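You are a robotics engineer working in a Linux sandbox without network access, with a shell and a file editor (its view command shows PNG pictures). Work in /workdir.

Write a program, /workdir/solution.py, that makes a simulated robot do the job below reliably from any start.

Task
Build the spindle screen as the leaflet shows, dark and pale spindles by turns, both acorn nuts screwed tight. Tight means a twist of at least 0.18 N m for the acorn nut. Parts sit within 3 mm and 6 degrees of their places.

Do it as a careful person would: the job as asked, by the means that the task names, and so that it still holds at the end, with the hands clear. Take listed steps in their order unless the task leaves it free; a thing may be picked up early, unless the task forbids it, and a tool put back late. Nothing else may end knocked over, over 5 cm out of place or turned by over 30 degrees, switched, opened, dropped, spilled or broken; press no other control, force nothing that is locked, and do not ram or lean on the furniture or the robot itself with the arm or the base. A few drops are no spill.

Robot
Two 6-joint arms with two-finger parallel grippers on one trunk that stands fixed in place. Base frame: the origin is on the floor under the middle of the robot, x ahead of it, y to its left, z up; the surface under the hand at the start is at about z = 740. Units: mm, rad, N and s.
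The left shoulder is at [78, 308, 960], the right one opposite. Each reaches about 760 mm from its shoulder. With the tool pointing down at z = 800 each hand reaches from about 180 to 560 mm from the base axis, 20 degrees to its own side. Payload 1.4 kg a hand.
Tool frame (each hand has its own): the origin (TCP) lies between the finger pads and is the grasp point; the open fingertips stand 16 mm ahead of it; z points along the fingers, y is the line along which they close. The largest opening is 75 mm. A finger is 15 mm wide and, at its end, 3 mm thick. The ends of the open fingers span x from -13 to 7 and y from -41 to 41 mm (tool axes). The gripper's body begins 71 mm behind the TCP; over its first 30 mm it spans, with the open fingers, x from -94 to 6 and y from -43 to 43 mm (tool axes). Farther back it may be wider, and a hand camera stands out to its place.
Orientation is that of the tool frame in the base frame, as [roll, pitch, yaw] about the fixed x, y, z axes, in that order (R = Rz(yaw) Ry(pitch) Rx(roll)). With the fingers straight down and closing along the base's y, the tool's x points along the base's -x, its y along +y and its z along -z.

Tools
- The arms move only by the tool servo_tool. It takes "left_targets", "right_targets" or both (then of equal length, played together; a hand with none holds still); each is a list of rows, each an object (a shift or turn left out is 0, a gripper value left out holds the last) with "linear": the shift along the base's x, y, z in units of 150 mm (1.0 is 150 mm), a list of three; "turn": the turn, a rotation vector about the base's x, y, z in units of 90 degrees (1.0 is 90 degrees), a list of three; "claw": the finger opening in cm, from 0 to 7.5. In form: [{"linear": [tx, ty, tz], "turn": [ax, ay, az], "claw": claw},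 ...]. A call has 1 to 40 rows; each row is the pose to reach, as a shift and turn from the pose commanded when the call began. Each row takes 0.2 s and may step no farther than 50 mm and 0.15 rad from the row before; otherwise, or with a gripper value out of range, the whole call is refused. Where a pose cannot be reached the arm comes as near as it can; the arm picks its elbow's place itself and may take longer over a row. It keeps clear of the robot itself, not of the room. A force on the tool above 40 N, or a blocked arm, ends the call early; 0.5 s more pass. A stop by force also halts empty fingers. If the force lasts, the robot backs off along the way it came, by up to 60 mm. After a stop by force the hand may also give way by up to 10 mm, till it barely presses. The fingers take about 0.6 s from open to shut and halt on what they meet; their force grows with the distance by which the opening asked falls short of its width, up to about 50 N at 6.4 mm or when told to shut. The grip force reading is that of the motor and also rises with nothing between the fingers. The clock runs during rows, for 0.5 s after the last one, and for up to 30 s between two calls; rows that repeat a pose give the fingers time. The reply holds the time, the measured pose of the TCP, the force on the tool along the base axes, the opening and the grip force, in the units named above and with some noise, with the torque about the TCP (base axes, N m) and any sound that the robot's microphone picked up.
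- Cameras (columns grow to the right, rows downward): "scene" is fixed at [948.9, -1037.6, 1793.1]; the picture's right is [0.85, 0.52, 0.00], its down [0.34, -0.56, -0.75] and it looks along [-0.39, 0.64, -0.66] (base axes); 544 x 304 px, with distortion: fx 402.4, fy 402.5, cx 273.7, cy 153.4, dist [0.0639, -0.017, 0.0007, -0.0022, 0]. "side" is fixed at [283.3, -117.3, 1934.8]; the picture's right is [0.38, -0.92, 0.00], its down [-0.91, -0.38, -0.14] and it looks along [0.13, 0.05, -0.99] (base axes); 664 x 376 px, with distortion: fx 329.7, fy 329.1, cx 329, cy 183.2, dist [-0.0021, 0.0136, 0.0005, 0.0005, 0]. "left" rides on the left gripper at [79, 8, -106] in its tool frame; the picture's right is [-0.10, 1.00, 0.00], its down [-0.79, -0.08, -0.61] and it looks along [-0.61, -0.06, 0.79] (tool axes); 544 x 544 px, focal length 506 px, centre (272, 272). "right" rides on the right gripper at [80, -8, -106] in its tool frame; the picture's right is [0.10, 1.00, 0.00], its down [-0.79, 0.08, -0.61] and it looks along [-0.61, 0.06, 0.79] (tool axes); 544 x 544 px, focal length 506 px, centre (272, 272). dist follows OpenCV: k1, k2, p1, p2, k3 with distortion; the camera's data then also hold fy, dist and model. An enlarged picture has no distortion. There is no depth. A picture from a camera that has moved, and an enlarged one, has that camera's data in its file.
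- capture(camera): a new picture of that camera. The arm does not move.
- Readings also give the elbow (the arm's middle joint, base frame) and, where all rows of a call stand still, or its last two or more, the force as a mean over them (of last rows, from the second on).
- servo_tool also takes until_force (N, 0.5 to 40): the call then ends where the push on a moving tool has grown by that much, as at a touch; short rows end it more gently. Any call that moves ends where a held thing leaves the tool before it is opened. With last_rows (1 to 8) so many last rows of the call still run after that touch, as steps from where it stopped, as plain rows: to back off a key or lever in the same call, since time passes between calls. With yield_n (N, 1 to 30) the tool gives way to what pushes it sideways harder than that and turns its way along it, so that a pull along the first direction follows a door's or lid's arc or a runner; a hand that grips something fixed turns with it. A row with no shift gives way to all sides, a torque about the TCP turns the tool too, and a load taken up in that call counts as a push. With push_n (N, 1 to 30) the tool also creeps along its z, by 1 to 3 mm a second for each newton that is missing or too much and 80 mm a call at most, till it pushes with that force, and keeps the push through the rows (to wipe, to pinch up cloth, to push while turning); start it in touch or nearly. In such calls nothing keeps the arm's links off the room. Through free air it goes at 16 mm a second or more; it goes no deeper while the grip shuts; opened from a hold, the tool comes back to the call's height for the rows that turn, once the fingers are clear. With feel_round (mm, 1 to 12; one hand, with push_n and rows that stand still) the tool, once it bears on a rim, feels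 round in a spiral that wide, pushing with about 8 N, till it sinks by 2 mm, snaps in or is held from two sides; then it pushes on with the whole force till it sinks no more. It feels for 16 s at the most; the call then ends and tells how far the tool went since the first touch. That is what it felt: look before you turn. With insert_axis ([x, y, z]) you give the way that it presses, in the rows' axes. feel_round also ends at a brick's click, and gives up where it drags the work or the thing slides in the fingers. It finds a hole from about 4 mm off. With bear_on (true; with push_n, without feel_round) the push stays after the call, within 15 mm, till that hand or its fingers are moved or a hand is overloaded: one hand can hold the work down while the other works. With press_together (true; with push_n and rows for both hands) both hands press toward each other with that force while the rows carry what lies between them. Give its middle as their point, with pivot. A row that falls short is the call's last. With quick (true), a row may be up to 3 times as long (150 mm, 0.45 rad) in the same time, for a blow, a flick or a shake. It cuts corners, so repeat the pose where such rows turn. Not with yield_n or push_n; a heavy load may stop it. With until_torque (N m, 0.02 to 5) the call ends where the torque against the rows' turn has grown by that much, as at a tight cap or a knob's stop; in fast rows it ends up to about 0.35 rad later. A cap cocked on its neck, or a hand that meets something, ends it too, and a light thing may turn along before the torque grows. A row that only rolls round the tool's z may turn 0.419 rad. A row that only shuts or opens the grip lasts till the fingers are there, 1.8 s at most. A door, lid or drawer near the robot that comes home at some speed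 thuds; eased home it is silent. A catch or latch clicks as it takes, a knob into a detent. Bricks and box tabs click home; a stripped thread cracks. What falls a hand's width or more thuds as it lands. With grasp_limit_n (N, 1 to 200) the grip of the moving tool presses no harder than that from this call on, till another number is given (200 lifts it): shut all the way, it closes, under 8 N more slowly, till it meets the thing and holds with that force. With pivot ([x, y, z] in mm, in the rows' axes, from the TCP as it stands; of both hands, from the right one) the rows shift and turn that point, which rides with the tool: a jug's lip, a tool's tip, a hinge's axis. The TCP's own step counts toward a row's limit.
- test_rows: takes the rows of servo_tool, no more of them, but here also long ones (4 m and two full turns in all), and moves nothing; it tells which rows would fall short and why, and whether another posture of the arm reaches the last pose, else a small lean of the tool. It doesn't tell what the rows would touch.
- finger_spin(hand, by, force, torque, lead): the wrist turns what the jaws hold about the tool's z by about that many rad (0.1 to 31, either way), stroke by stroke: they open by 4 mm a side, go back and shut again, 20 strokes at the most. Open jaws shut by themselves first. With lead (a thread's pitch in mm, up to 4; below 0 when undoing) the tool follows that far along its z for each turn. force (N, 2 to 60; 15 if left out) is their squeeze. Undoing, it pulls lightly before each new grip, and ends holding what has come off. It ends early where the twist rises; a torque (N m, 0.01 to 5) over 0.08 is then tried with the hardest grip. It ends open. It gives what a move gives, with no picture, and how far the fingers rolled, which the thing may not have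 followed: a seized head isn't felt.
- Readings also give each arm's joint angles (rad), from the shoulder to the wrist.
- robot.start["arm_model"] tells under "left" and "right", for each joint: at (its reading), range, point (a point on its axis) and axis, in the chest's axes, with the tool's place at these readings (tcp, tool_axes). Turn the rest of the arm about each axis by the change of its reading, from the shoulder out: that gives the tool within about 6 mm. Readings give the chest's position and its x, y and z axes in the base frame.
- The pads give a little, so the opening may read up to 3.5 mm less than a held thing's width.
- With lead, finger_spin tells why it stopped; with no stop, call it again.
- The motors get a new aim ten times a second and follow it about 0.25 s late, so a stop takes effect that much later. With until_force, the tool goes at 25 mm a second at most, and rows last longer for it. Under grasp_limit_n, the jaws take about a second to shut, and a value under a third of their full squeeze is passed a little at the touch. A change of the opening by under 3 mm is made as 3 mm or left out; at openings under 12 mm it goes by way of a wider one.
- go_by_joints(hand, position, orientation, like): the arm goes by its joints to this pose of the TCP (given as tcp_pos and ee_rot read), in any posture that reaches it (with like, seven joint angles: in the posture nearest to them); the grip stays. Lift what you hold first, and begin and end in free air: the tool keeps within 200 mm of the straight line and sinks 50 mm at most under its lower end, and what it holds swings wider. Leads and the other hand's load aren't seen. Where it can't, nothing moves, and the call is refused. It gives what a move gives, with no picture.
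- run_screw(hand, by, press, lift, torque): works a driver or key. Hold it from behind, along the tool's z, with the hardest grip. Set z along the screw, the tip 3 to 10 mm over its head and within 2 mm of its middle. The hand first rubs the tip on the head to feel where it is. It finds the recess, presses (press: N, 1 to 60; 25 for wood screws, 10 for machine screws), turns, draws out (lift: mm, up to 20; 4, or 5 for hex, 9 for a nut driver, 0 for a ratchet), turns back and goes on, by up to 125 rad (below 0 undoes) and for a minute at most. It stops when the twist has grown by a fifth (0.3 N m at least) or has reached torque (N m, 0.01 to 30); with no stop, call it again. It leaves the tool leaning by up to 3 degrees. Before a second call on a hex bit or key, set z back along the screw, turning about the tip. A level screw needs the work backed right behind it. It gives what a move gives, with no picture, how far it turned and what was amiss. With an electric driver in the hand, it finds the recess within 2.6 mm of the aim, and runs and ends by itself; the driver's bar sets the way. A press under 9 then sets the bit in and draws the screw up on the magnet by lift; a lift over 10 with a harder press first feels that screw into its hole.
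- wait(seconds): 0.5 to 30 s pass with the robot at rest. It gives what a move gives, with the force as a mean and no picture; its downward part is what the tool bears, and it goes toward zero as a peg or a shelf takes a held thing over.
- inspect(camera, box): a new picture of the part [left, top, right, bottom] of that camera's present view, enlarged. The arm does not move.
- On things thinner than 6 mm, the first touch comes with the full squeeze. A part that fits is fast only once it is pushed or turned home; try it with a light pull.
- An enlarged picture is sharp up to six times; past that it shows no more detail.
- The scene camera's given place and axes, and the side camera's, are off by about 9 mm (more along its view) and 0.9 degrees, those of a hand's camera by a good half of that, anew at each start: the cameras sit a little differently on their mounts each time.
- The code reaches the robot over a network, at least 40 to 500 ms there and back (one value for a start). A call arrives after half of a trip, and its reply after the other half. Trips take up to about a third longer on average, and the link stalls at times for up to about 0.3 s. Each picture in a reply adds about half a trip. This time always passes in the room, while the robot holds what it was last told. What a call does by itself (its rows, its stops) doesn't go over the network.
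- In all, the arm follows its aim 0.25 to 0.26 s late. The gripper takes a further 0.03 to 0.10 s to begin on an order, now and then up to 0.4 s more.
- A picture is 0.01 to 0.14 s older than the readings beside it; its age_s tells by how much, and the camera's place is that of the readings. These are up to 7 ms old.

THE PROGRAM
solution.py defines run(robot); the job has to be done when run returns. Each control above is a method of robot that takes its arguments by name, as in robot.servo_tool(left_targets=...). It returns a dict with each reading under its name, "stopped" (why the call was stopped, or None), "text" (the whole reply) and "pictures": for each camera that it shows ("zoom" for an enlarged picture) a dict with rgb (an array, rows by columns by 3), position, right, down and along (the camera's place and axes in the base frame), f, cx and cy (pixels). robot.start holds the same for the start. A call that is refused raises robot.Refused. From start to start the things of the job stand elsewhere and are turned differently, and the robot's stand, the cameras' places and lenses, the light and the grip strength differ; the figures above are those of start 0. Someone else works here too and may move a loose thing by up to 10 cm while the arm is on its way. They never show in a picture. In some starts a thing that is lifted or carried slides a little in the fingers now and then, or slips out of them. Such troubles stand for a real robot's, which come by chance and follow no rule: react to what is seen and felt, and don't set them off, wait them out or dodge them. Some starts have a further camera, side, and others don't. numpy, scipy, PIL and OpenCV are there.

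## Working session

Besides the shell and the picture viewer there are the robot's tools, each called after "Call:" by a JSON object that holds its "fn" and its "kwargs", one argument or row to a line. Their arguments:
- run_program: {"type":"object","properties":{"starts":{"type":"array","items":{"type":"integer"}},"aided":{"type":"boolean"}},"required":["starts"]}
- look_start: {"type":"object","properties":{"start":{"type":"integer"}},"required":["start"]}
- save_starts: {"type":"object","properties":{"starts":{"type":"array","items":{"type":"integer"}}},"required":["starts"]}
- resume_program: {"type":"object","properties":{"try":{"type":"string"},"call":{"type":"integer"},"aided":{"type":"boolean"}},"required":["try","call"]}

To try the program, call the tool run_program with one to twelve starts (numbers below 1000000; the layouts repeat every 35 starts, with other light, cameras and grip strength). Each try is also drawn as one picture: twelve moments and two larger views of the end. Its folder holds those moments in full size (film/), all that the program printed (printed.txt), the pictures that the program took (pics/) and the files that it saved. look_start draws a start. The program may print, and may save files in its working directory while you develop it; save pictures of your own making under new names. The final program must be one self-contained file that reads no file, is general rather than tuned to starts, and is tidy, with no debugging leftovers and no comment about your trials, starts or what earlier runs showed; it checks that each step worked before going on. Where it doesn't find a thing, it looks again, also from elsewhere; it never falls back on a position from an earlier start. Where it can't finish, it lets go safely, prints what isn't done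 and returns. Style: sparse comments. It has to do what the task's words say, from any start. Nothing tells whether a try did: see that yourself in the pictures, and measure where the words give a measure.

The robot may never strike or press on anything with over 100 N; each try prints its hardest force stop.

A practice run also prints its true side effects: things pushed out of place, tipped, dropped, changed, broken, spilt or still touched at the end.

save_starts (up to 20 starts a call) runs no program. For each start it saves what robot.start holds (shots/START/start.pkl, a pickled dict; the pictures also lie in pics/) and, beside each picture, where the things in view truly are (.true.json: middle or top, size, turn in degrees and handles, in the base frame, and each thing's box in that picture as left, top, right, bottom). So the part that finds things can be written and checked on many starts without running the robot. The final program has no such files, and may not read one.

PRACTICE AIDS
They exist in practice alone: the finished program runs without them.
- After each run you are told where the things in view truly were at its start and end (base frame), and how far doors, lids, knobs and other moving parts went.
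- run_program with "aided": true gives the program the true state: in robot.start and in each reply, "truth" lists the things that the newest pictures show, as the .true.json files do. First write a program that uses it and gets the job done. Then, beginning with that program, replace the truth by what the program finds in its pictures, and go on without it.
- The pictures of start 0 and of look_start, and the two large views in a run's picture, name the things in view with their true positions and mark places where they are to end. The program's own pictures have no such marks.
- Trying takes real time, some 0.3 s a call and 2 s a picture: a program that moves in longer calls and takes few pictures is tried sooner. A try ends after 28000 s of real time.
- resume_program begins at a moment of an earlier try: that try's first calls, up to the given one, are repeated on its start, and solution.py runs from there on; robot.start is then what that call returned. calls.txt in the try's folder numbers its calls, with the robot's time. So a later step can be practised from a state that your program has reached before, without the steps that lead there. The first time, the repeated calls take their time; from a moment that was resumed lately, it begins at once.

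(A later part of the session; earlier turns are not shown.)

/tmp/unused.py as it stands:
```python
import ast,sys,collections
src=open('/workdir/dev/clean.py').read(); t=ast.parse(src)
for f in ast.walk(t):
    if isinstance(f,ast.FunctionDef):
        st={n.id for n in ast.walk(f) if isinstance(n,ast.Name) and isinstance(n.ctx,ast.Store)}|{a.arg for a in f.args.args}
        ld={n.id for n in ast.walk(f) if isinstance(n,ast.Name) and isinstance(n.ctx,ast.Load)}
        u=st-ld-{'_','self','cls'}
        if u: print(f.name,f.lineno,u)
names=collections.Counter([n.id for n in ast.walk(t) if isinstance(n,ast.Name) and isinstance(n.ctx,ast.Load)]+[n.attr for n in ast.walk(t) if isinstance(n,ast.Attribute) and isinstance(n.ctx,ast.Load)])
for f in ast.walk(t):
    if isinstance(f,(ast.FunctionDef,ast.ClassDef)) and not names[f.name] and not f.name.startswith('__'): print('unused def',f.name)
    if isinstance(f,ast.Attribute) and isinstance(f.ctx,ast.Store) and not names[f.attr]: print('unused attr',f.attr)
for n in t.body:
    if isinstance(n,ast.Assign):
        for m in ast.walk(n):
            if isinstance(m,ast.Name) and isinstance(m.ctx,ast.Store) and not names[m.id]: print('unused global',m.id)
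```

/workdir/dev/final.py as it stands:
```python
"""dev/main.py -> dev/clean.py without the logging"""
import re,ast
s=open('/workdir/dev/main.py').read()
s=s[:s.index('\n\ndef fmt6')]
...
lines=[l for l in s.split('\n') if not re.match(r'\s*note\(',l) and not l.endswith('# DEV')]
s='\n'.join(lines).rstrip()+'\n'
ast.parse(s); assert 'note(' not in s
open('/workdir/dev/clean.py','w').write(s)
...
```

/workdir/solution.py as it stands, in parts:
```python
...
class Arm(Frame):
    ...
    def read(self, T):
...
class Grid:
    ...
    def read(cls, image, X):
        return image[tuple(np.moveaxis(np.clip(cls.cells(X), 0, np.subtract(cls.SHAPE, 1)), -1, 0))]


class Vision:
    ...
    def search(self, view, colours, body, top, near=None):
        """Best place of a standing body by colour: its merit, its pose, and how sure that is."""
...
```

```bash
cd /workdir; cp dev/clean_030.py solution.py
for d in runs/035_*; do echo "## $d"; grep -E "CHECK \[|TROUBLE|STOPPED|NO WAY|MISSED|SHOVE|shoved|SHAKE" $d/log.txt | cut -c1-150; python - $d <<'E'
import sys,re
L=open(sys.argv[1]+'/log.txt').read().split('\n'); best=0; out=[]
for l in L:
    if ' proof ' in l: best=max(best,float(l.split('proof')[1].split()[1]))
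    if 'TIGHT' in l: out.append((l.split('TIGHT')[1].strip(),best)); best=0
print('   twists',out)
F=[(abs(float(v)),l[:90]) for l in L if re.search(r'\] (opening|   down|   push|   home|lifted|set down)',l) for m in re.findall(r'\[([^\]]*)\]',l)[-1:] for v in m.split() if re.fullmatch(r'-?[\d.]+',v)]
print('   most force',max(F))
E
done
```

```text
## runs/035_start1239
[832 1712s] CHECK [np.float64(193.98), np.float64(193.7)] [-0.4 -0.3 -0.1] [-0.9 -0.  -0. ] [-0.4 -0.4  0. ] [-0.6 -0.  -0. ]
   twists [('168.00 521.37', 0), ('-168.00 381.97', 0.35), ('168.00 2.31', 0.63)]
   most force (10.6, '[48 141s] set down 0.80 0.01 [-2.  -0.6 10.6]')
## runs/035_start1271
[560 1170s] SHOVE left [ 40. 180.   0.] 1.21
[568 1191s]    shoved [-6.   3.2  4.6]
[903 2038s] CHECK [np.float64(194.51), np.float64(193.51)] [-0.7 -0.4 -0.1] [-0.8  0.1  0. ] [-0.7 -0.3  0. ] [-0.8 -0.1 -0.1]
   twists [('168.00 548.79', 0), ('-168.00 248.24', 0.39), ('168.00 11.78', 0.32)]
   most force (14.5, '[48 132s] set down 1.22 -1.80 [-0.3  1.3 14.5]')
## runs/035_start1273
[813 1614s] CHECK [np.float64(194.01), np.float64(193.58)] [ 0.   0.3 -0. ] [-0.7 -0.1 -0. ] [0.3 0.2 0.1] [-0.6 -0.  -0. ]
   twists [('168.00 502.92', 0), ('-168.00 415.71', 0.35), ('168.00 4.97', 0.33)]
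   most force (9.5, '[673 1283s]    home 0.44 1.76 [ 2.6 -1.1  9.5]')
## runs/035_start1275
[155 352s] MISSED
[883 1716s] CHECK [np.float64(193.72), np.float64(194.15)] [-0.4 -0.5 -0.1] [-0.8 -0.1  0. ] [-0.5 -0.4  0.1] [-0.6 -0.   0. ]
   twists [('168.00 492.30', 0), ('-168.00 416.46', 0.35), ('168.00 4.63', 0.39)]
   most force (11.6, '[660 1188s]    home 0.07 1.76 [ 3.1 -0.4 11.6]')
## runs/035_start1276
[67 162s] TROUBLE Trouble('there is no place for the pierced rail') 
[174 383s] MISSED
[410 764s] SHOVE left [ 10. 255.   0.] 9.85
[416 780s] TROUBLE Trouble('the pierced rail is not where it was') 
[422 797s] SHOVE left [ 30. 345.   0.] 10.41
[430 815s]    shoved [-3.4 -0.7  3.4]
[472 901s]    SHAKE 1.73 94.52 [-0.6 -0.7 -0.3]
[979 1890s] CHECK [np.float64(193.55), np.float64(194.33)] [-0.  -0.3 -0.2] [-0.8  0.1  0.1] [-0.3 -0.3  0.1] [-0.9  0.2  0.1]
   twists [('168.00 605.39', 0), ('-168.00 272.64', 0.31), ('168.00 17.45', 0.34)]
   most force (24.3, '[64 158s] set down 1.16 -1.18 [-3.2 -0.4 24.3]')
## runs/035_start1277
[310 653s]    SHAKE 1.85 1.10 [2.4 0.8 4.3]
[591 1170s] MISSED
[604 1187s] MISSED
[688 1399s] TROUBLE Trouble('the nut is not where it was') 
[848 1784s] CHECK [np.float64(193.73), np.float64(194.7)] [-0.6 -0.4 -0.1] [-0.8  0.2 -0. ] [-0.2  0.2  0.1] [-0.7 -0.  -0.1]
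   twists [('168.00 549.52', 0), ('-168.00 231.78', 0.33), ('168.00 19.71', 0.51)]
   most force (13.8, '[726 1475s]    home 1.72 1.35 [-2.1 -7.7 13.8]')
## runs/035_start1280
[858 1525s] CHECK [np.float64(193.94), np.float64(193.65)] [-0.1 -0.3 -0.2] [-0.9 -0.1  0.1] [ 0.1 -0.1  0. ] [-0.7 -0.  -0. ]
   twists [('168.00 510.59', 0), ('-168.00 435.51', 0.36), ('168.00 22.99', 0.38)]
   most force (12.4, '[626 1008s]    home 0.36 1.17 [ 2.7  0.4 12.4]')
## runs/035_start1281
[822 1622s] CHECK [np.float64(193.61), np.float64(193.92)] [ 0.2 -0.5 -0.2] [-0.9 -0.1  0.1] [-0.1  0.1  0. ] [-0.6 -0.   0.1]
   twists [('168.00 476.44', 0), ('-168.00 436.72', 0.33), ('168.00 3.00', 0.35)]
   most force (9.3, '[688 1296s]    home 0.22 1.24 [ 3.4 -0.8  9.3]')
## runs/035_start1282
[631 1089s] TROUBLE Trouble('the nut slipped out of the fingers') 
[642 1115s] TROUBLE Trouble('the nut has been moved') 
[927 1727s] CHECK [np.float64(193.86), np.float64(194.44)] [-0.2 -0.2 -0.2] [-0.5  0.1  0. ] [-0.2  0.2  0. ] [-0.7 -0.1 -0. ]
   twists [('168.00 515.89', 0), ('-168.00 230.47', 0.33), ('168.00 5.21', 0.48)]
   most force (12.9, '[80 178s] set down 1.11 -0.64 [-3.4 -3.3 12.9]')
## runs/035_start1283
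[679 1340s] TROUBLE Trouble('the nut has been moved') 
[840 1716s] CHECK [np.float64(193.78), np.float64(194.47)] [-0.2 -0.4 -0.2] [-0.6  0.1 -0. ] [-0.1 -0.2  0. ] [-0.8 -0.1  0. ]
   twists [('168.00 467.86', 0), ('-168.00 215.18', 0.33), ('168.00 5.80', 0.41)]
   most force (8.4, '[46 128s] set down 1.45 -0.10 [-1.5  2.1  8.4]')
## runs/035_start1285
[851 1670s] CHECK [np.float64(193.9), np.float64(193.62)] [-0.5 -0.5 -0.3] [-0.8 -0.1  0.1] [-0.3 -0.1  0. ] [-0.6 -0.   0. ]
   twists [('168.00 539.81', 0), ('-168.00 385.29', 0.35), ('168.00 3.60', 0.37)]
   most force (11.3, '[51 130s] set down 1.71 -2.26 [-3.4 -2.8 11.3]')
## runs/035_start1287
[266 479s] MISSED
[319 559s]    SHAKE 1.53 95.49 [ 5.3 -2.3  1.2]
[829 1504s] CHECK [np.float64(194.16), np.float64(193.82)] [-0.7 -0.5 -0.4] [-0.6  0.  -0.1] [-0.3 -0.1 -0. ] [-0.7  0.   0. ]
   twists [('168.00 393.56', 0), ('-168.00 381.54', 0.45), ('168.00 24.02', 0.37)]
   most force (14.2, '[50 118s] set down 0.23 0.83 [-1.8  0.5 14.2]')
```

```bash
cd /workdir; awk -F'[][ ]' '($2>=36 && $2<=135) || ($2>=408 && $2<=440)' runs/035_start1276/log.txt | grep -v "   down\|-99 None" | cut -c1-140 | head -90; echo; awk -F'[][ ]' '($2>=683 && $2<=700)' runs/035_start1277/log.txt | cut -c1-140
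```

```text
[36 112s] settled 1.07 [ 1.  -0.1  0.4] [ 0.  -0.1 -0.1]
[37 114s] rods [9.7] [array([-4.1, -4.7,  0.1])]
[38 116s]    carry True [([-1.3, -2.9, -8.4], [-0.9, 0.7, -0.4])] [array([  2.5,   1.1, -10. ])] [9.7]
[39 119s]    carry True [([-2.4, -7.0, -7.5], [-1.9, 1.4, 0.1])] [array([ 5.1,  4.8, -6.8])] [9.7]
[40 121s]    carry True [([-4.0, -7.9, 0.8], [-1.8, 1.3, 0.1])] [array([-6.3, -9. , 19.7])] [9.7]
[45 131s]   pic 15 right study 0.6s jump 0.6 0.1 n 2 bad []
[45 131s]    now [453.3   1.4 740.1] 3.28
[45 131s] MOVE [453.3   1.4] 3.28 [360. -60.] -75.00 2
[45 131s] plan nut 11.75 ('right', [0.15, 0.09, -0.98, -3.26, -1.88, 22.35])
[48 139s]   pic 16 right study 0.4s jump 1.0 0.4 n 4 bad []
[48 139s] seen True 0.39 [ 1.7  0.1 -0. ] [0. 0. 0.]
[50 141s]   pic 17 right study 0.4s jump 0.8 0.1 n 3 bad []
[50 141s] seen True 0.39 [ 2.   0.3 -0. ] [0. 0. 0.]
[51 143s] settled 0.51 [ 0.3 -0.4  0. ] [-0.1  0.  -0. ]
[52 144s] opening 25.20 [-0.6 -1.   3.2]
[53 144s]   pic 18 right study 0.4s jump 0.2 0.1 n 3 bad []
[56 148s] lifted [ 0.3  0.3 24.3] [-0.  0.  0.] [ 0.5  0.1 -4. ] 25.20
[56 148s] STOW nut [ 296. -260.] 0.00 35.95
[58 151s]   pic 19 right study 0.5s jump 0.4 0.2 n 5 bad []
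[64 158s] set down 1.16 -1.18 [-3.2 -0.4 24.3]
[67 162s]   pic 20 right study 0.5s jump 0.6 0.1 n 4 bad []
[67 162s] TROUBLE Trouble('there is no place for the pierced rail') 
[68 169s] MOVE [454.1   2.5] 3.51 [ 360. -105.] 80.00 2
[68 169s] plan nut 10.67 ('right', [0.12, 0.12, -0.98, -2.66, -2.66, 22.35])
[70 176s]   pic 21 right study 0.1s jump 1.1 0.2 n 5 bad []
[70 176s] seen True 0.34 [-0.1  0.1  0. ] [0. 0. 0.]
[72 178s]   pic 22 right study 0.1s jump 0.7 0.2 n 3 bad []
[72 178s] seen True 0.34 [-0.1  0.1  0. ] [0. 0. 0.]
[73 180s] settled 0.95 [ 0.6 -0.6 -0.4] [ 0.2 -0.  -0.4]
[74 181s] opening 25.30 [-3.5  0.   0.4]
[75 181s]   pic 23 right study 0.4s jump 0.4 0.1 n 3 bad []
[78 185s] lifted [ 0.3  0.6 23.5] [-0.1  0.1  0.1] [ 0.1  1.2 -2.8] 25.30
[78 185s] STOW nut [ 280. -360.] 0.00 37.77
[80 190s]   pic 24 right study 0.5s jump 0.6 0.2 n 4 bad []
[85 196s] set down 0.98 0.13 [-1.9  1.2 12.2]
[88 201s]   pic 25 right study 0.4s jump 0.7 0.1 n 4 bad []
[88 201s] plan inlaid rail 6.59 ('left', [-0.64, 0.0, -0.77, 42.0, 0.0, 21.0])
[94 222s]   pic 26 left study 0.4s jump 1.3 0.2 n 2 bad []
[94 222s] seen True 0.65 [-0.  -0.2 -0. ] [-0.  0.  0.]
[96 225s]   pic 27 left study 0.4s jump 1.6 0.1 n 2 bad []
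[96 225s] seen True 0.63 [ 0.  -0.1 -0. ] [-0.  0. -0.]
[99 229s] settled 0.58 [ 0.4  0.3 -0.1] [0.2 0.3 0.4]
[100 230s] opening 33.50 [-2.3  6.8  0.8]
[101 230s]   pic 28 left study 0.3s jump 0.5 0.1 n 2 bad []
[104 234s] lifted [ 0.2 -0.3 24.8] [0.7 0.1 0.2] [ 1.3 -2.8 -4.4] 33.50
[104 234s] STOW inlaid rail [344. 460.] 72.00 34.76
[109 254s]   pic 29 left study 0.4s jump 0.0 0.0 n 1 bad []
[114 260s] set down 0.88 0.91 [-1.4 -3.4 13.2]
[117 264s]   pic 30 left study 0.4s jump 1.8 0.2 n 2 bad []
[121 275s]   pic 31 left study 0.3s jump 1.2 0.2 n 1 bad []
[121 275s] seen True 1.01 [ 0.  -0.6 -0.1] [0. 0. 0.]
[123 277s]   pic 32 left study 0.1s jump 0.2 0.2 n 2 bad []
[123 277s] seen True 0.88 [ 0.1 -0.7 -0.1] [0. 0. 0.]
[128 283s] settled 0.83 [-0.1  0.2  0.8] [-0.  0.  1.]
[132 294s]   pic 33 right study 0.1s jump 0.8 0.3 n 3 bad []
[132 294s] seen True 0.54 [ 0.1 -0.1  0.1] [0. 0. 0.]
[134 297s]   pic 34 right study 0.1s jump 0.5 0.1 n 3 bad []
[134 297s] seen True 0.47 [ 0.2 -0.1  0.1] [0. 0. 0.]
[410 764s]   pic 90 left study 0.5s jump 0.8 0.3 n 9 bad []
[410 764s] SHOVE left [ 10. 255.   0.] 9.85
[414 778s]   pic 91 left study 0.2s jump 1.1 0.2 n 3 bad ['plinth']
[414 778s] seen True 0.33 [-0.2  0.   0. ] [-0.  0. -0.]
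[416 780s]   pic 92 left study 0.1s jump 0.0 0.0 n 0 bad []
[416 780s] seen None 0.57 [-0.2  0.   0. ] [-0.  0. -0.]
[416 780s] TROUBLE Trouble('the pierced rail is not where it was') 
[422 797s]   pic 93 left study 0.1s jump 0.5 0.2 n 3 bad []
[422 797s] SHOVE left [ 30. 345.   0.] 10.41
[426 810s]   pic 94 left study 0.1s jump 1.5 0.1 n 1 bad []
[426 810s] seen True 0.39 [-0.1 -0.2  0. ] [-0. -0.  0.]
[428 811s]   pic 95 left study 0.1s jump 1.3 0.1 n 1 bad []
[428 811s] seen True 0.35 [-0.1 -0.3  0. ] [-0. -0.  0.]
[429 813s] settled 0.94 [0.2 0.7 0.6] [ 0.  -0.2 -0. ]
[430 815s]    shoved [-3.4 -0.7  3.4]
[434 826s]   pic 96 left study 0.6s jump 0.4 0.2 n 3 bad []
[434 826s]    now [233.1 158.2 740. ] 89.54 False
[434 826s] plan pierced rail 9.53 ('right', [0.17, -0.0, -0.98, 0.0, -0.0, 21.0])

[686 1396s]   pic 152 left study 0.4s jump 0.9 0.1 n 2 bad []
[686 1396s] seen True 0.50 [-0.6  0.1 -0. ] [0. 0. 0.]
[688 1399s]   pic 153 left study 0.4s jump 0.0 0.0 n 1 bad ['nut']
[688 1399s] seen False 0.62 [-0.6  0.1 -0. ] [0. 0. 0.]
[688 1399s] TROUBLE Trouble('the nut is not where it was') 
[692 1408s]   pic 154 left study 0.3s jump 0.4 0.2 n 2 bad []
[692 1408s] plan nut 9.19 ('left', [-0.17, -0.3, -0.94, 0.11, 0.19, 23.7])
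[695 1413s]   pic 155 left study 0.3s jump 0.3 0.0 n 1 bad []
[695 1413s] seen True 0.54 [-0.  -0.2  0. ] [0. 0. 0.]
[697 1416s]   pic 156 left study 0.3s jump 0.3 0.0 n 1 bad []
[697 1416s] seen True 0.53 [ 0.1 -0.3  0. ] [0. 0. 0.]
[698 1418s] settled 0.46 [-0.4 -0.2 -0.2] [ 0.   0.2 -0.4]
[699 1420s] opening 25.20 [-1.2 -2.3  3.2]
[700 1420s]   pic 157 left study 0.3s jump 0.6 0.0 n 1 bad []
```

```bash
cd /workdir; ls dev dev/src; grep -n "note(" dev/src/4_world.py; cat dev/final.py; cat dev/build.sh
```

```text
dev:
__pycache__
basic.py
build.sh
calib.py
calib2.py
clean.py
clean_028.py
clean_030.py
final.py
findstat.py
full.py
geo.py
kin.py
lay.pkl
main.py
mock.py
ov.py
show.py
src
src_030
stats.py
t_miss.py
t_side.py
t_side2.py
util.py
wrap.py

dev/src:
1_base.py
2_arm.py
3_vision.py
4_world.py
5_motion.py
6_job.py
158:                note("      lay", body, body.fallen(), worth) if body.dropped else None
"""dev/main.py -> dev/clean.py without the logging"""
import re,ast
s=open('/workdir/dev/main.py').read()
s=s[:s.index('\n\ndef fmt6')]
a=s.index('\n    def doubt('); s=s[:a]+s[s.index('\n\nclass Body'):]
lines=[l for l in s.split('\n') if not re.match(r'\s*note\(',l) and not l.endswith('# DEV')]
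s='\n'.join(lines).rstrip()+'\n'
ast.parse(s); assert 'note(' not in s
open('/workdir/dev/clean.py','w').write(s)
print(len(lines),'lines; long:',[(k+1,len(l)) for k,l in enumerate(lines) if len(l)>120])
#!/bin/sh
cat /workdir/dev/src/*.py > /workdir/dev/main.py
```

```bash
cd /workdir; sed -i '158d' dev/src/4_world.py; sh dev/build.sh; python dev/final.py; python /tmp/unused.py; diff dev/clean_030.py dev/clean.py
```

```text
2303 lines; long: []
outline 135 {'step'}
unused def run
340c340
<     def __init__(self, belief, name, solids, rims=(), patches=()):
---
>     def __init__(self, belief, name, solids, rims=(), patches=(), on_side=None):
343c343
<         self.known = False
---
>         self.known, self.dropped, self.on_side = False, False, on_side
354,356c354,361
<     def axes(self):
<         """Which of its own axes lie across and upward; on its side, its x stands for its z."""
<         return np.array([2, 1, 0, 5, 4, 3] if self.fallen() else range(6))
---
>     def ground(self):
>         """The upright frame on the table under a loose body, whichever way up it lies."""
>         T = self.T @ inv(self.on_side) if self.fallen() else self.T
>         return flat(*T[:2, 3], yaw_of(T))
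> 
>     def level(self):
>         """Takes a twist from its own axes to upright ones, which differ once it has fallen."""
>         return np.kron(np.eye(2), rot(-yaw_of(self.T) * UP) @ self.T[:3, :3] if self.fallen() else np.eye(3))
359c364
<         super().loosen(np.array(sd)[self.axes()])
---
>         self.belief.P[np.ix_(self.slots, self.slots)] += self.level().T * np.square(sd) @ self.level()
403c408,409
<                     [("red", np.vstack([bar.points, slab.points])), ("bright", inlay)])
---
>                     [("red", np.vstack([bar.points, slab.points])), ("bright", inlay)],
>                     pose((0, 11, 12.4), rot((73 * DEG, 0, 0))))
406c412,416
<     return Body(belief, "pierced rail", [bar], rims, [("red", bar.points)])
---
>     return Body(belief, "pierced rail", [bar], rims, [("red", bar.points)], pose((0, 11, 13), rot((90 * DEG, 0, 0))))
> 
> 
> def is_rail(body):
>     return "rail" in body.name
422c432
<     return Body(belief, "nut", [acorn], [], [("yellow", acorn.points)])
---
>     return Body(belief, "nut", [acorn], [], [("yellow", acorn.points)], pose((-14, 0, 13), rot((0, 90 * DEG, 0))))
884,885c894,896
<                     "bright": bright + 0.5 * (yellow - red)}
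<         layers = [likeness[name] - table - 0.5 * seen * ~free for name, _ in body.patches]
---
>                     "bright": bright + 0.5 * (yellow - red), "any": red + bright}
>         patches = [("any", body.points)] if body.dropped and len(body.patches) > 1 else body.patches
>         layers = [likeness[name] - table - 0.5 * seen * ~free for name, _ in patches]
887c898
<         hits = np.argwhere((likeness[body.patches[0][0]] > 0.5) & Grid.grown(allowed, np.abs(body.points).max()))
---
>         hits = np.argwhere((likeness[patches[0][0]] > 0.5) & Grid.grown(allowed, np.abs(body.points).max()))
900c911
<             for k, (_, points) in enumerate(body.patches):
---
>             for k, (_, points) in enumerate(patches):
905,906c916,917
<             parts = [core == k + 1 for k in range(len(body.patches))] + [ring]
<             shares = [0.55 / len(body.patches)] * len(body.patches) + [0.45]
---
>             parts = [core == k + 1 for k in range(len(patches))] + [ring]
>             shares = [0.55 / len(patches)] * len(patches) + [0.45]
928d938
<     ON_ITS_SIDE = pose((-14, 0, 13), rot((0, np.pi / 2, 0)))
1018c1028
<         return self.failures > 0 and body in self.nuts and body.parent is None
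---
>         return body.parent is None and (body.dropped if is_rail(body) else self.failures > 0 and body in self.nuts)
1022c1032
<         return self.GOOD + 0.15 * self.may_have_fallen(body)
---
>         return self.GOOD + 0.15 * (body in self.nuts and self.may_have_fallen(body))
1048,1050c1058,1059
<         """Looks for a standing body, anywhere or around its last place. Gives what was then matched."""
<         saved, best = self.belief.save(), (self.GOOD + (0.16 if body is self.pierced else 0.08), None, {})
<         body.known = False
---
>         """Looks for a loose body, anywhere or around its last place. Gives what was then matched."""
>         known, body.known = body.known, False
1053c1062
<         is_rack = body in self.racks.values()
---
>         body.known = known
1056,1059c1065,1069
<         likely = merit > (0.43 if unmistakable else 0.6) and sd[0] < 15
<         if body in (self.pierced, self.inlaid):
<             likely = likely and self.rail_at(view, colours, T) is body
<         if is_rack and likely and near is None and all(len(self.riders(rack)) == 7 for rack in self.racks.values()):
---
>         if merit <= (0.43 if unmistakable else 0.6) or sd[0] >= 15:
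>             return {}
>         if is_rail(body) and not body.dropped and self.rail_at(view, colours, T) is not body:
>             return {}
>         if body in self.racks.values() and near is None and all(len(self.riders(r)) == 7 for r in self.racks.values()):
1061,1076c1071,1092
<         if likely and not body.known:
<             places = [T, T @ flat(0, 0, np.pi, 0)] if is_rack or self.riders(body) else [T]
<             if self.may_have_fallen(body) and view.name not in self.cameras:
<                 places += [T @ flat(0, 0, yaw * DEG, 0) @ self.ON_ITS_SIDE for yaw in range(0, 360, 30)]
<             for place in places:
<                 self.belief.restore(saved)
<                 body.put(None, place, self.STANDING)
<                 B = np.linalg.solve(body.own_twists(), body.twists() - view.camera.twists())[body.axes()[[0, 1, 5]]]
<                 start = self.belief.posterior(B.T / sd ** 2 @ B)
<                 match = self.fit(view, self.family(body), start)[0]
<                 if body in match and match[body][0] >= self.GOOD:
<                     worth = 0.5 * match[body][0] + 0.5 * np.mean([m for m, _ in match.values()])
<                     former = saved[1][self.belief.frames.index(body)]["T"]
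<                     worth += -0.06 if body.fallen() else 0.03 * np.cos(yaw_of(body.T) - yaw_of(former))
<                     if worth > best[0]:
<                         best = worth, self.belief.save(), self.verdicts(match)
---
>         return {} if body.known and near is None else self.lay(view, body, T, sd)
> 
>     def lay(self, view, body, T, sd):
>         """Tries the ways in which a body may rest at this place, and keeps the best that fits."""
>         saved, best = self.belief.save(), (self.GOOD + (0.16 if body is self.pierced else 0.08), None, {})
>         former = yaw_of(body.T)
>         places = [T, T @ flat(0, 0, np.pi, 0)] if body in self.racks.values() or self.riders(body) else [T]
>         if self.may_have_fallen(body) and (is_rail(body) or view.name not in self.cameras):
>             yaws = np.arange(0, 360, 180 if is_rail(body) else 30) * DEG
>             places += [T @ flat(0, 0, yaw, 0) @ body.on_side for yaw in yaws]
>         for place in places:
>             self.belief.restore(saved)
>             body.put(None, place, self.STANDING)
>             B = body.level()[[0, 1, 5]] @ np.linalg.solve(body.own_twists(), body.twists() - view.camera.twists())
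>             match = self.fit(view, self.family(body), self.belief.posterior(B.T / sd ** 2 @ B))[0]
>             if body in match and match[body][0] >= self.GOOD and not self.overlaps(body):
>                 worth = 0.5 * match[body][0] + 0.5 * np.mean([m for m, _ in match.values()])
>                 worth += -0.06 if body.fallen() else 0.03 * np.cos(yaw_of(body.T) - former)
>                 if body is self.inlaid and body.dropped:
>                     worth += self.inlay_match(view) - 0.85
>                 if worth > best[0]:
>                     best = worth, self.belief.save(), self.verdicts(match)
1079a1096,1112
>     def overlaps(self, nut):
>         """A rack's corner can pass for a nut, but no nut stands where a rack does."""
>         return nut in self.nuts and any(rack.solids[0].distance(apply(inv(rack.world()), nut.at(0, 0, 14))) < 6
>                                         for rack in self.racks.values() if rack.known)
> 
>     def inlay_match(self, view):
>         """The share of the inlaid rail's visible surface that shows inlay and wood where they should be."""
>         rail, colours = self.inlaid, self.colours(view)
>         faces = [(y, 23, 0, 1) for y in (-6, 0, 6)] + [(y, -1, 0, -1) for y in (-7, 0, 7)]
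>         faces += [(side * y, z, side, 0) for side in (1, -1) for y, z in ((18, 17), (14, 4), (14, 9))]
>         x, y, z, ny, nz = np.array([(x, *face) for x in range(-135, 136, 5) for face in faces], float).T
>         X = apply(rail.world(), np.c_[x, y, z])
>         facing = (np.c_[0 * x, ny, nz] @ rail.world()[:3, :3].T * unit(view.eye() - X)).sum(1)
>         cells = self.shadow(view, X)
>         weight = np.maximum(facing, 0) * ~self.hidden(view, X, [rail]) * Grid.read(sum(colours.values()) > 0, cells)
>         return np.average(Grid.read(colours["red"], cells) == (nz < 1), weights=weight + 1e-9)
> 
1166a1200
>                 body.dropped = True
1411c1445
<              for x in range(-63, 64, 21) for lean in range(-20, 51, 10)]
---
>              for x in range(-63, 64, 21) for lean in range(-20, 41, 10)]
1422,1425d1455
< def is_rail(body):
<     return "rail" in body.name
< 
< 
1520a1551
>             body.dropped = True
1522c1553
<         arm.held = body
---
>         arm.held, body.dropped = body, False
1705a1737,1738
>         if is_rail(body) and body.fallen():
>             raise Trouble(f"the {body.name} lies on its side")
1710c1743
<                 ways += [pose(4.4 * UP, rot((0, 25 * DEG, 0))), self.ON_ITS_SIDE]
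---
>                 ways += [pose(4.4 * UP, rot((0, 25 * DEG, 0))), body.on_side]
1751,1752c1784,1785
<     def hook(rail, out, tilt, turn, lean):
<         """A tool pose with the tips of the shut fingers 7 mm deep behind a rail, just clear of it."""
---
>     def hook(rail, out, depth, tilt, turn, lean):
>         """A tool pose with the tips of the shut fingers this deep behind a rail, just clear of it."""
1756,1768c1789,1801
<         lowest = tips[:, 2].min()
<         front = (surface[surface[:, 2] < lowest + 7] @ out).max()
<         middle = tips[tips[:, 2] < lowest + 7].mean(0) @ rail.world()[:3, 0] * rail.world()[:3, 0]
<         return pose(rail.at(0, 0, RAIL_HEIGHT - 7 - lowest) - middle - (rail.points[:, 1].max() + front + 3) * out, R)
< 
<     def draw_out(self, rail):
<         """Hooks shut fingers behind a rail that lies too close to the robot's platform, and pulls it forward."""
<         out = rail.world()[:3, 1] * np.sign(rail.world()[0, 1])
<         pull = (240 - rail.at()[0]) * out
<         self.clear_away(self.footprint(rail, line(rail.world(), pose(pull + 12 * out) @ rail.world())), rail)
<         ways = np.array(list(itertools.product(range(10, 61, 5), range(0, 360, 15), (-15, 0, 15, 30)))) * DEG
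<         poses = np.array([self.hook(rail, out, *angles) for angles in ways])
<         costs = 4 * ways[:, 0] + 1.5 * np.abs(np.sin(ways[:, 1])) + 2 * np.abs(ways[:, 2])
---
>         lowest, points = tips[:, 2].min(), rail.points @ rail.world()[:3, :3].T
>         front = (surface[surface[:, 2] < lowest + depth] @ out).max()
>         middle = tips[tips[:, 2] < lowest + depth].mean(0) @ rail.world()[:3, 0] * rail.world()[:3, 0]
>         edge = rail.at() + points[:, 2].max() * UP + (points @ out).min() * out
>         return pose(edge - (depth + lowest) * UP - middle - (front + 3) * out, R)
> 
>     def shove(self, rail, out, depth, tilts, stroke, site):
>         """Hooks shut fingers behind a rail, and makes a stroke that is to leave it at the site."""
>         swept = [rail.world(), site, pose(12 * out) @ site]
>         self.clear_away(Grid.cover([np.vstack([apply(T, rail.points) for T in swept])]), rail)
>         ways = np.array(list(itertools.product(tilts, range(0, 360, 15), (-15, 0, 15, 30)))) * DEG
>         poses = np.array([self.hook(rail, out, depth, *angles) for angles in ways])
>         costs = 4 * np.abs(ways[:, 0]) + 1.5 * np.abs(np.sin(ways[:, 1])) + 2 * np.abs(ways[:, 2])
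1771,1772c1804,1806
<             gap, reach = self.room(arm, poses, self.obstacles(arm, [rail], alone=True), 0, floor=-3)
<             reach = np.minimum(reach, arm.reach(pose(pull) @ poses)[0])
---
>             cloud = self.obstacles(arm, [rail], alone=True)
>             gap, reach = np.minimum(self.room(arm, poses, cloud, 0, floor=-3),
>                                     self.room(arm, pose(stroke) @ poses, cloud, 0, floor=-5))
1779,1782c1813,1818
<         self.follow({arm: line(arm.world(), pose(pull + 3 * out - 2 * UP) @ arm.world(), 5)}, free=False)
<         rail.put(None, pose(pull) @ rail.world(), spread(5, 0.05, 0.03, 3))
<         upright = pose(arm.world()[:3, 3] + 50 * UP + 25 * out, rot(np.cross(out, UP) * ways[k, 0]) @ poses[k][:3, :3])
<         self.follow({arm: [pose(-6 * out) @ arm.world(), pose(15 * UP - 6 * out) @ arm.world(), upright]}, step=10)
---
>         self.follow({arm: line(arm.world(), pose(stroke) @ arm.world(), 5)}, free=False)
>         rail.put(None, site, spread(5, 0.05, 0.03, 3))
>         upright = rot(np.cross(out, UP) * max(ways[k, 0], 0)) @ poses[k][:3, :3]
>         away = [pose(-6 * out) @ arm.world(), pose(15 * UP - 6 * out) @ arm.world(),
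>                 pose(arm.world()[:3, 3] + 50 * UP + 25 * out * (ways[k, 0] > 0), upright)]
>         self.follow({arm: away}, step=10)
1784c1820,1832
<             raise Trouble("the rail is not where it was drawn to", rail)
---
>             raise Trouble(f"the {rail.name} is not where it was pushed to", rail)
> 
>     def draw_out(self, rail):
>         """Pulls a rail forward that lies too close to the robot's platform."""
>         out = rail.world()[:3, 1] * np.sign(rail.world()[0, 1])
>         pull = (240 - rail.at()[0]) * out
>         self.shove(rail, out, 7, range(10, 61, 5), pull + 3 * out - 2 * UP, pose(pull) @ rail.world())
> 
>     def tip_up(self, rail):
>         """Tips a rail from its side back onto its base, with a rising stroke against its upper edge."""
>         ground = rail.ground()
>         out, height = ground[:3, 1], apply(rail.world(), rail.points)[:, 2].max() - TABLE
>         self.shove(rail, out, 0.4 * height, range(-20, 16, 5), 38 * out + 15 * UP, ground @ pose((0, 23, 0)))
1900c1948,1951
<                 return True
---
>                 if not is_rail(body) or not self.may_have_fallen(body):
>                     return True
>                 if self.lay(self.snap(arm), body, body.ground(), np.array([3, 5, 1.5 * DEG])):
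>                     return True
2220a2272,2274
>         for rail in 3 * [self.pierced, self.inlaid]:
>             if rail.fallen() and not any(arm.held for arm in self.arms):
>                 self.tip_up(rail)
```

```bash
cd /workdir; sed -n 1,420p dev/clean.py
```

```text
"""Builds the spindle screen.

One Kalman filter holds the poses of the parts and the errors of arms and cameras. Pictures
correct it by fitting the parts' outlines; every move is planned and checked against it.
"""
import itertools
from contextlib import suppress
from functools import partial

import cv2
import numpy as np
from numpy.linalg import inv, norm
from scipy.spatial import ConvexHull, cKDTree
from scipy.spatial.transform import Rotation

TABLE = 740.0
UP = np.array([0.0, 0.0, 1.0])
DEG = np.pi / 180

# Sizes of the kit, in mm. Each part's frame lies under its middle, with x along its length.
HOLES = 42.0 * np.arange(-3, 4)
ROD_X, ROD_TOP = 168.0, 207.0
PLINTH_TOP, RAIL_HEIGHT = 34.0, 22.0
LOWER_LEVEL, UPPER_LEVEL = 92.0, 172.0
THREAD_START, PITCH, NUT_HOME = 201.0, 1.25, UPPER_LEVEL + RAIL_HEIGHT
NUT_OPENING, TIGHT = 45.0, 0.18
PIN, SPINDLE_LENGTH = 10.0, 78.0
SLOTS = [(x, -27.5) for x in (-75, -25, 25, 75)] + [(x, 27.5) for x in (-50, 0, 50)]
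SPINDLE_END = [(2.4, 0), (4, 3), (4, 10), (7.5, 10), (7.5, 14), (5, 17.5)]
SPINDLE_HALF = {
    "dark": SPINDLE_END + [(5.6, 23), (7.5, 27), (5.1, 29.6), (9.1, 34), (9.8, 39)],
    "pale": SPINDLE_END + [(8, 21), (9, 26), (7.7, 30.8), (4.8, 35), (8, 37), (8, 39)],
}
ROD_PROFILE = [(5, PLINTH_TOP), (5, 191), (4, 193), (4, 205.5), (3, ROD_TOP)]
NUT_PROFILE = [(10.5, 0), (12.4, 2), (13.1, 5), (13.5, 14), (10.6, 24.5), (5, 30), (0.3, 35.6)]


class Trouble(Exception):
    """A step that could not be done, and the part that should be looked at again."""

    def __init__(self, message, suspect=None):
        super().__init__(message)
        self.suspect = suspect


# ---------------------------------------------------------------- geometry

def unit(v):
    return v / (norm(v, axis=-1, keepdims=True) + 1e-12)


def rot(vector):
    return cv2.Rodrigues(np.array(vector, float))[0]


def rotvec(R):
    return Rotation.from_matrix(R).as_rotvec()


def pose(p=(0, 0, 0), R=np.eye(3)):
    T = np.eye(4)
    T[:3, :3], T[:3, 3] = R, p
    return T


def flat(x, y, yaw, z=TABLE):
    return pose((x, y, z), rot(yaw * UP))


def raised(T, height):
    return pose(height * UP) @ T


def apply(T, X):
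    return np.asarray(X, float) @ T[..., :3, :3].swapaxes(-1, -2) + (T[:3, 3] if T.ndim == 2 else T[:, None, :3, 3])


def difference(A, B):
    """The shift and the turn that take pose A to pose B."""
    return np.r_[B[:3, 3] - A[:3, 3], rotvec(B[:3, :3] @ A[:3, :3].T)]


def shifted(T, change):
    return pose(T[:3, 3] + change[:3], rot(change[3:]) @ T[:3, :3])


def way(A, B):
    change = difference(A, B)
    return max(norm(change[:3]), 200 * norm(change[3:]))


def between(A, B, count):
    change = difference(A, B)
    return [shifted(A, change * (k + 1) / count) for k in range(count)]


def line(A, B, step=20.0):
    return between(A, B, int(way(A, B) / step) + 1)


def backed(T, distance):
    return T @ pose((0, 0, -distance))


def wrap(angle, period=2 * np.pi):
    return (angle + period / 2) % period - period / 2


def yaw_of(T):
    return np.arctan2(T[1, 0], T[0, 0])


def tilt_of(T):
    return np.arccos(np.clip(T[2, 2], -1, 1))


def tool_pose(p, heading, lean):
    """Fingers down and the camera looking along heading; lean swings the fingers that way."""
    return pose(p, rot(heading * UP) @ rot((0, -lean, 0)) @ np.diag([-1.0, 1.0, -1.0]))


def corners(lo, hi):
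    return np.array(list(itertools.product(*zip(lo, hi))), float)


# A shape gives its outline from an eye as points, directions and outward normals, tells which
# points it hides, how far points are from it, and stands in for itself as a cloud of balls.

class Hull:
    def __init__(self, points, lines=()):
        self.points, self.lines = np.array(points, float), lines
        planes = ConvexHull(self.points).equations
        self.planes = planes[np.unique(planes.round(4), axis=0, return_index=True)[1]]

    def outline(self, eye, step):
        found = []
        for a, b, first, last, count in self.lines:
            a, b = self.points[a], self.points[b]
            X = a + np.linspace(first, last, count)[:, None] * (b - a)
            D = np.tile(unit(b - a), (count, 1))
            N = unit(np.cross(D, X - eye))
            found.append((X, D, N * np.sign(N @ (a - self.points.mean(0)))[:, None]))
        return found

    def heights(self, X):
        return X @ self.planes[:, :3].T + self.planes[:, 3]

    def distance(self, X):
        return self.heights(X).max(-1)

    def hides(self, X, eye, skin=0.05):
        a, b = self.heights(X) + skin, self.heights(eye) + skin
        t = a / np.where(np.abs(a - b) < 1e-9, 1e-9, a - b)
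        enter, leave = np.where(a > 0, t, 0).max(1), np.where(b > 0, t, 1).min(1)
        return (enter < leave) & ~((a > 0) & (b > 0)).any(1)


class Box(Hull):
    def __init__(self, lo, hi, bevel=0.0):
        super().__init__(corners(lo, hi))
        self.lo, self.hi, self.bevel = np.array(lo, float), np.array(hi, float), bevel

    def outline(self, eye, step):
        lo, hi, found = self.lo + self.bevel, self.hi - self.bevel, []
        for a, sb, sc in itertools.product(range(3), (-1, 1), (-1, 1)):
            b, c = (a + 1) % 3, (a + 2) % 3
            p = np.zeros(3)
            p[b], p[c] = (hi if sb > 0 else lo)[b], (hi if sc > 0 else lo)[c]
            faces = int(sb * (eye[b] - p[b]) > 0) + int(sc * (eye[c] - p[c]) > 0)
            if faces == 1 or (faces == 2 and not self.bevel):
                t = np.arange(lo[a] + step / 2, hi[a], step)
                D = np.tile(np.eye(3)[a], (len(t), 1))
                X = p + t[:, None] * D
                N = unit(np.cross(D, X - eye))
                N *= np.sign(N[:, b] * sb + N[:, c] * sc + 1e-9)[:, None]
                found.append((X + self.bevel * N, D, N))
        return found

    def hides(self, X, eye):
        return super().hides(X, eye, 0.3 * self.bevel + 0.05)

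    def balls(self):
        x, y = (np.linspace(a, b, int((b - a) / 14) + 2) for a, b in zip(self.lo[:2], self.hi[:2]))
        return np.array([(a, b, self.hi[2], 0) for a in x for b in y])


class Rim:
    def __init__(self, at, radius):
        self.at, self.radius = np.array(at, float), radius

    def outline(self, eye, step):
        if eye[2] - self.at[2] < 0.2 * norm(eye - self.at) or step > 2.5 * self.radius:
            return []
        a = np.arange(16) * np.pi / 8
        N = np.c_[np.cos(a), np.sin(a), 0 * a]
        return [(self.at + self.radius * N, np.cross(UP, N), N)]


class Lathe:
    def __init__(self, profile, at=(0, 0, 0)):
        self.r, self.z = np.array(profile, float).T
        self.at = np.array(at, float)
        self.levels = np.unique(np.r_[np.arange(self.z[0], self.z[-1]), self.z])
        self.radii = np.maximum(*(np.interp(self.levels + d, self.z, self.r) for d in (-1e-3, 1e-3)))
        self.points = self.at + np.array([(r * np.cos(a), r * np.sin(a), z)
                                          for r, z in profile for a in np.arange(8) * np.pi / 4])

    def outline(self, eye, step):
        e = eye - self.at
        r, z = np.r_[0, self.r, 0], np.r_[self.z[0], self.z, self.z[-1]]
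        dr, dz = np.diff(r), np.diff(z)
        length = np.hypot(dr, dz) + 1e-9
        nr, nz = dz / length, -dr / length
        # Each cone face is in view within this angle of the eye's bearing.
        cosine = (nr * r[:-1] - nz * (e[2] - z[:-1])) / (np.maximum(nr, 1e-6) * (np.hypot(*e[:2]) + 1e-9))
        span = np.arccos(np.clip(cosine, -1, 1))
        rows = []
        for k in range(len(dr)):
            if abs(cosine[k]) < 1 and length[k] > 0.8:
                n = int(np.ceil(length[k] / (step if length[k] > 30 else 0.5 * step)))
                rows += [(r[k] + t * dr[k], z[k] + t * dz[k], span[k], nr[k], nz[k], 0)
                         for t in (np.arange(n) + 0.5) / n]
            if k and dr[k - 1] * dz[k] > dz[k - 1] * dr[k]:
                n = int(abs(span[k] - span[k - 1]) * r[k] / (0.5 * step) + 0.5)
                normal = nr[k] + nr[k - 1], nz[k] + nz[k - 1]
                rows += [(r[k], z[k], span[k - 1] + t * (span[k] - span[k - 1]), *normal, 1)
                         for t in (np.arange(n) + 0.5) / max(n, 1)]
        if not rows:
            return []
        r, z, span, nr, nz, ring = np.tile(rows, (2, 1)).T
        bearing = np.arctan2(e[1], e[0]) + span * np.repeat([1, -1], len(rows))
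        c, s = np.cos(bearing), np.sin(bearing)
        X = np.c_[r * c, r * s, z] + self.at
        D = np.where(ring[:, None] > 0, np.c_[-s, c, 0 * c], np.c_[-nz * c, -nz * s, nr])
        N = unit(np.cross(D, X - eye))
        N *= np.sign((N * np.c_[nr * c, nr * s, nz]).sum(1))[:, None]
        beside = X + 0.5 * N
        free = ~self.hides(beside + 100 * unit(beside - eye), eye)
        return [(X[free], D[free], N[free])]

    def distance(self, X):
        X = X - self.at
        beyond = np.maximum(self.z[0] - X[..., 2], X[..., 2] - self.z[-1])
        return np.maximum(np.hypot(X[..., 0], X[..., 1]) - np.interp(X[..., 2], self.levels, self.radii), beyond)

    def hides(self, X, eye):
        P, d = X - self.at, eye - X
        t = np.clip(-(P[:, :2] * d[:, :2]).sum(1) / ((d[:, :2] ** 2).sum(1) + 1e-9), 0, 1)
        nearest = P + t[:, None] * d
        gap = np.hypot(nearest[:, 0], nearest[:, 1])
        hidden = gap < np.interp(nearest[:, 2], self.levels, self.radii, 0, 0)
        k = np.flatnonzero((gap < self.r.max()) & ~hidden)
        P, d = P[k], d[k]
        t = (self.levels - P[:, 2:]) / np.where(np.abs(d[:, 2:]) < 1e-6, 1e-6, d[:, 2:])
        inside = np.hypot(P[:, :1] + t * d[:, :1], P[:, 1:2] + t * d[:, 1:2]) < self.radii
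        hidden[k] = (inside & (t > 0) & (t < 1)).any(1)
        return hidden

    def balls(self):
        z = np.arange(self.z[-1] - 3, self.z[0], -6.0)
        return np.c_[self.at + np.outer(z, UP), np.interp(z, self.levels, self.radii)]


# ---------------------------------------------------------------- what is known, and how well

class Belief:
    """Joint Gaussian over small errors of all frames."""

    def __init__(self):
        self.frames, self.P = [], np.zeros((0, 0))

    def add(self, frame, count):
        self.frames.append(frame)
        self.P = np.pad(self.P, (0, count))
        return np.arange(len(self.P) - count, len(self.P))

    def nudge(self, delta):
        for frame in self.frames:
            if delta[frame.slots].any():
                frame.nudge(delta[frame.slots])

    def posterior(self, information):
        P = np.linalg.solve(np.eye(len(self.P)) + self.P @ information, self.P)
        return (P + P.T) / 2

    def save(self):
        return self.P.copy(), [dict(vars(frame)) for frame in self.frames]

    def restore(self, saved):
        self.P = saved[0].copy()
        for frame, values in zip(self.frames, saved[1]):
            vars(frame).update(values)


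def spread(across, up, tilt, turn):
    """Standard deviations of a pose, from mm and degrees."""
    return np.array([across, across, up, tilt * DEG, tilt * DEG, turn * DEG])


class Frame:
    def __init__(self, belief, parent, T, sd):
        self.belief, self.slots = belief, belief.add(self, len(sd))
        self.place(parent, T, sd)

    def place(self, parent, T, sd):
        self.parent, self.T = parent, T
        self.belief.P[self.slots], self.belief.P[:, self.slots] = 0, 0
        self.loosen(sd)

    def attach(self, parent):
        """Hands the frame to a new parent as it stands, with what is known of it."""
        A = self.twists() - (0 if parent is None else parent.twists())
        self.parent, self.T = parent, self.world() if parent is None else inv(parent.world()) @ self.world()
        J = np.eye(len(self.belief.P))
        J[self.slots] = np.linalg.solve(self.own_twists(), A)
        self.belief.P = J @ self.belief.P @ J.T

    def loosen(self, sd):
        self.belief.P[self.slots, self.slots] += np.square(sd)

    def nudge(self, delta):
        self.T = self.T @ pose(delta[:3], rot(delta[3:]))

    def world(self):
        return self.T if self.parent is None else self.parent.world() @ self.T

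    def own_twists(self):
        W = self.world()
        axes = W[:3, :3].T
        return np.block([[axes, 0 * axes], [np.cross(W[:3, 3], axes), axes]]).T

    def twists(self):
        """How each error moves this frame: a point X goes by v + w x X, with (v, w) a column."""
        A = np.zeros((6, len(self.belief.P))) if self.parent is None else self.parent.twists()
        A[:, self.slots] = self.own_twists()
        return A


class Body(Frame):
    def __init__(self, belief, name, solids, rims=(), patches=(), on_side=None):
        super().__init__(belief, None, pose(), np.zeros(6))
        self.name, self.solids, self.rims, self.patches = name, solids, list(rims), patches
        self.known, self.dropped, self.on_side = False, False, on_side
        self.points = np.vstack([solid.points for solid in solids])
        self.balls = np.vstack([solid.balls() for solid in solids if type(solid) is not Hull] or [np.zeros((0, 4))])

    def put(self, parent, T, sd):
        self.place(parent, T, sd)
        self.known = True

    def fallen(self):
        return self.parent is None and tilt_of(self.T) > 60 * DEG

    def ground(self):
        """The upright frame on the table under a loose body, whichever way up it lies."""
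        T = self.T @ inv(self.on_side) if self.fallen() else self.T
        return flat(*T[:2, 3], yaw_of(T))

    def level(self):
        """Takes a twist from its own axes to upright ones, which differ once it has fallen."""
        return np.kron(np.eye(2), rot(-yaw_of(self.T) * UP) @ self.T[:3, :3] if self.fallen() else np.eye(3))

    def loosen(self, sd):
        self.belief.P[np.ix_(self.slots, self.slots)] += self.level().T * np.square(sd) @ self.level()

    def present(self):
        return self.known and (not isinstance(self.parent, Body) or self.parent.present())

    def root(self):
        return self.parent.root() if isinstance(self.parent, Body) else self

    def at(self, *point):
        return apply(self.world(), point or (0, 0, 0))

    def cloud(self, T=None):
        return np.c_[apply(self.world() if T is None else T, self.balls[:, :3]), self.balls[:, 3]]


class Trunk:
    """The robot's platform, shoulders and mast."""

    def __init__(self, front):
        self.platform = Box((-300, -432, 795), (front, 432, 859))
        posts = [(60, -300, 1010, 42), (60, 300, 1010, 42), (-45, 0, 1500, 52)]
        self.solids = [self.platform] + [Lathe([(r, 859), (r, top)], (x, y, 0)) for x, y, top, r in posts]
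        rim = [(front, y) for y in range(-432, 433, 9)] + [(x, y) for x in range(0, front, 9) for y in (-432, 432)]
        self.cloud = np.array([(x, y, z, 0) for x, y in rim for z in (795, 859)] +
                              [(x, y, z, r) for x, y, top, r in posts for z in range(870, top - 10, 20)], float)


# With a margin for what the cameras don't know of its place, and as the robot's own guard has it.
TRUNK, GUARD = Trunk(170), Trunk(162)


def make_plinth(belief):
    solids = [Box((-200, -50, 0), (200, 50, 20), 4), Box((-190, -26, 20), (190, 26, PLINTH_TOP))]
    rods = [Lathe(ROD_PROFILE, (x, 0, 0)) for x in (-ROD_X, ROD_X)]
    return Body(belief, "plinth", solids + rods, [Rim((x, 0, PLINTH_TOP), 4.2) for x in HOLES],
                [("red", np.vstack([solid.points for solid in solids]))])


def make_rail(belief, inlaid):
    rims = [Rim((x, 0, RAIL_HEIGHT), 5.9 if inlaid else 5.7) for x in (-ROD_X, ROD_X)]
    if inlaid:
        bar, slab = Box((-185, -13, 0), (185, 13, 13)), Box((-190, -17, 13), (190, 17, RAIL_HEIGHT))
        inlay = corners((-145, -10, RAIL_HEIGHT), (145, 10, RAIL_HEIGHT))
        return Body(belief, "inlaid rail", [slab, bar], rims,
                    [("red", np.vstack([bar.points, slab.points])), ("bright", inlay)],
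                    pose((0, 11, 12.4), rot((73 * DEG, 0, 0))))
    bar = Box((-185, -13, 0), (185, 13, RAIL_HEIGHT))
    rims += [Rim((x, 0, RAIL_HEIGHT), 4.5) for x in HOLES]
    return Body(belief, "pierced rail", [bar], rims, [("red", bar.points)], pose((0, 11, 13), rot((90 * DEG, 0, 0))))


def is_rail(body):
    return "rail" in body.name


def make_rack(belief, shade):
    block = Box((-98, -50, 0), (98, 50, 20))
```

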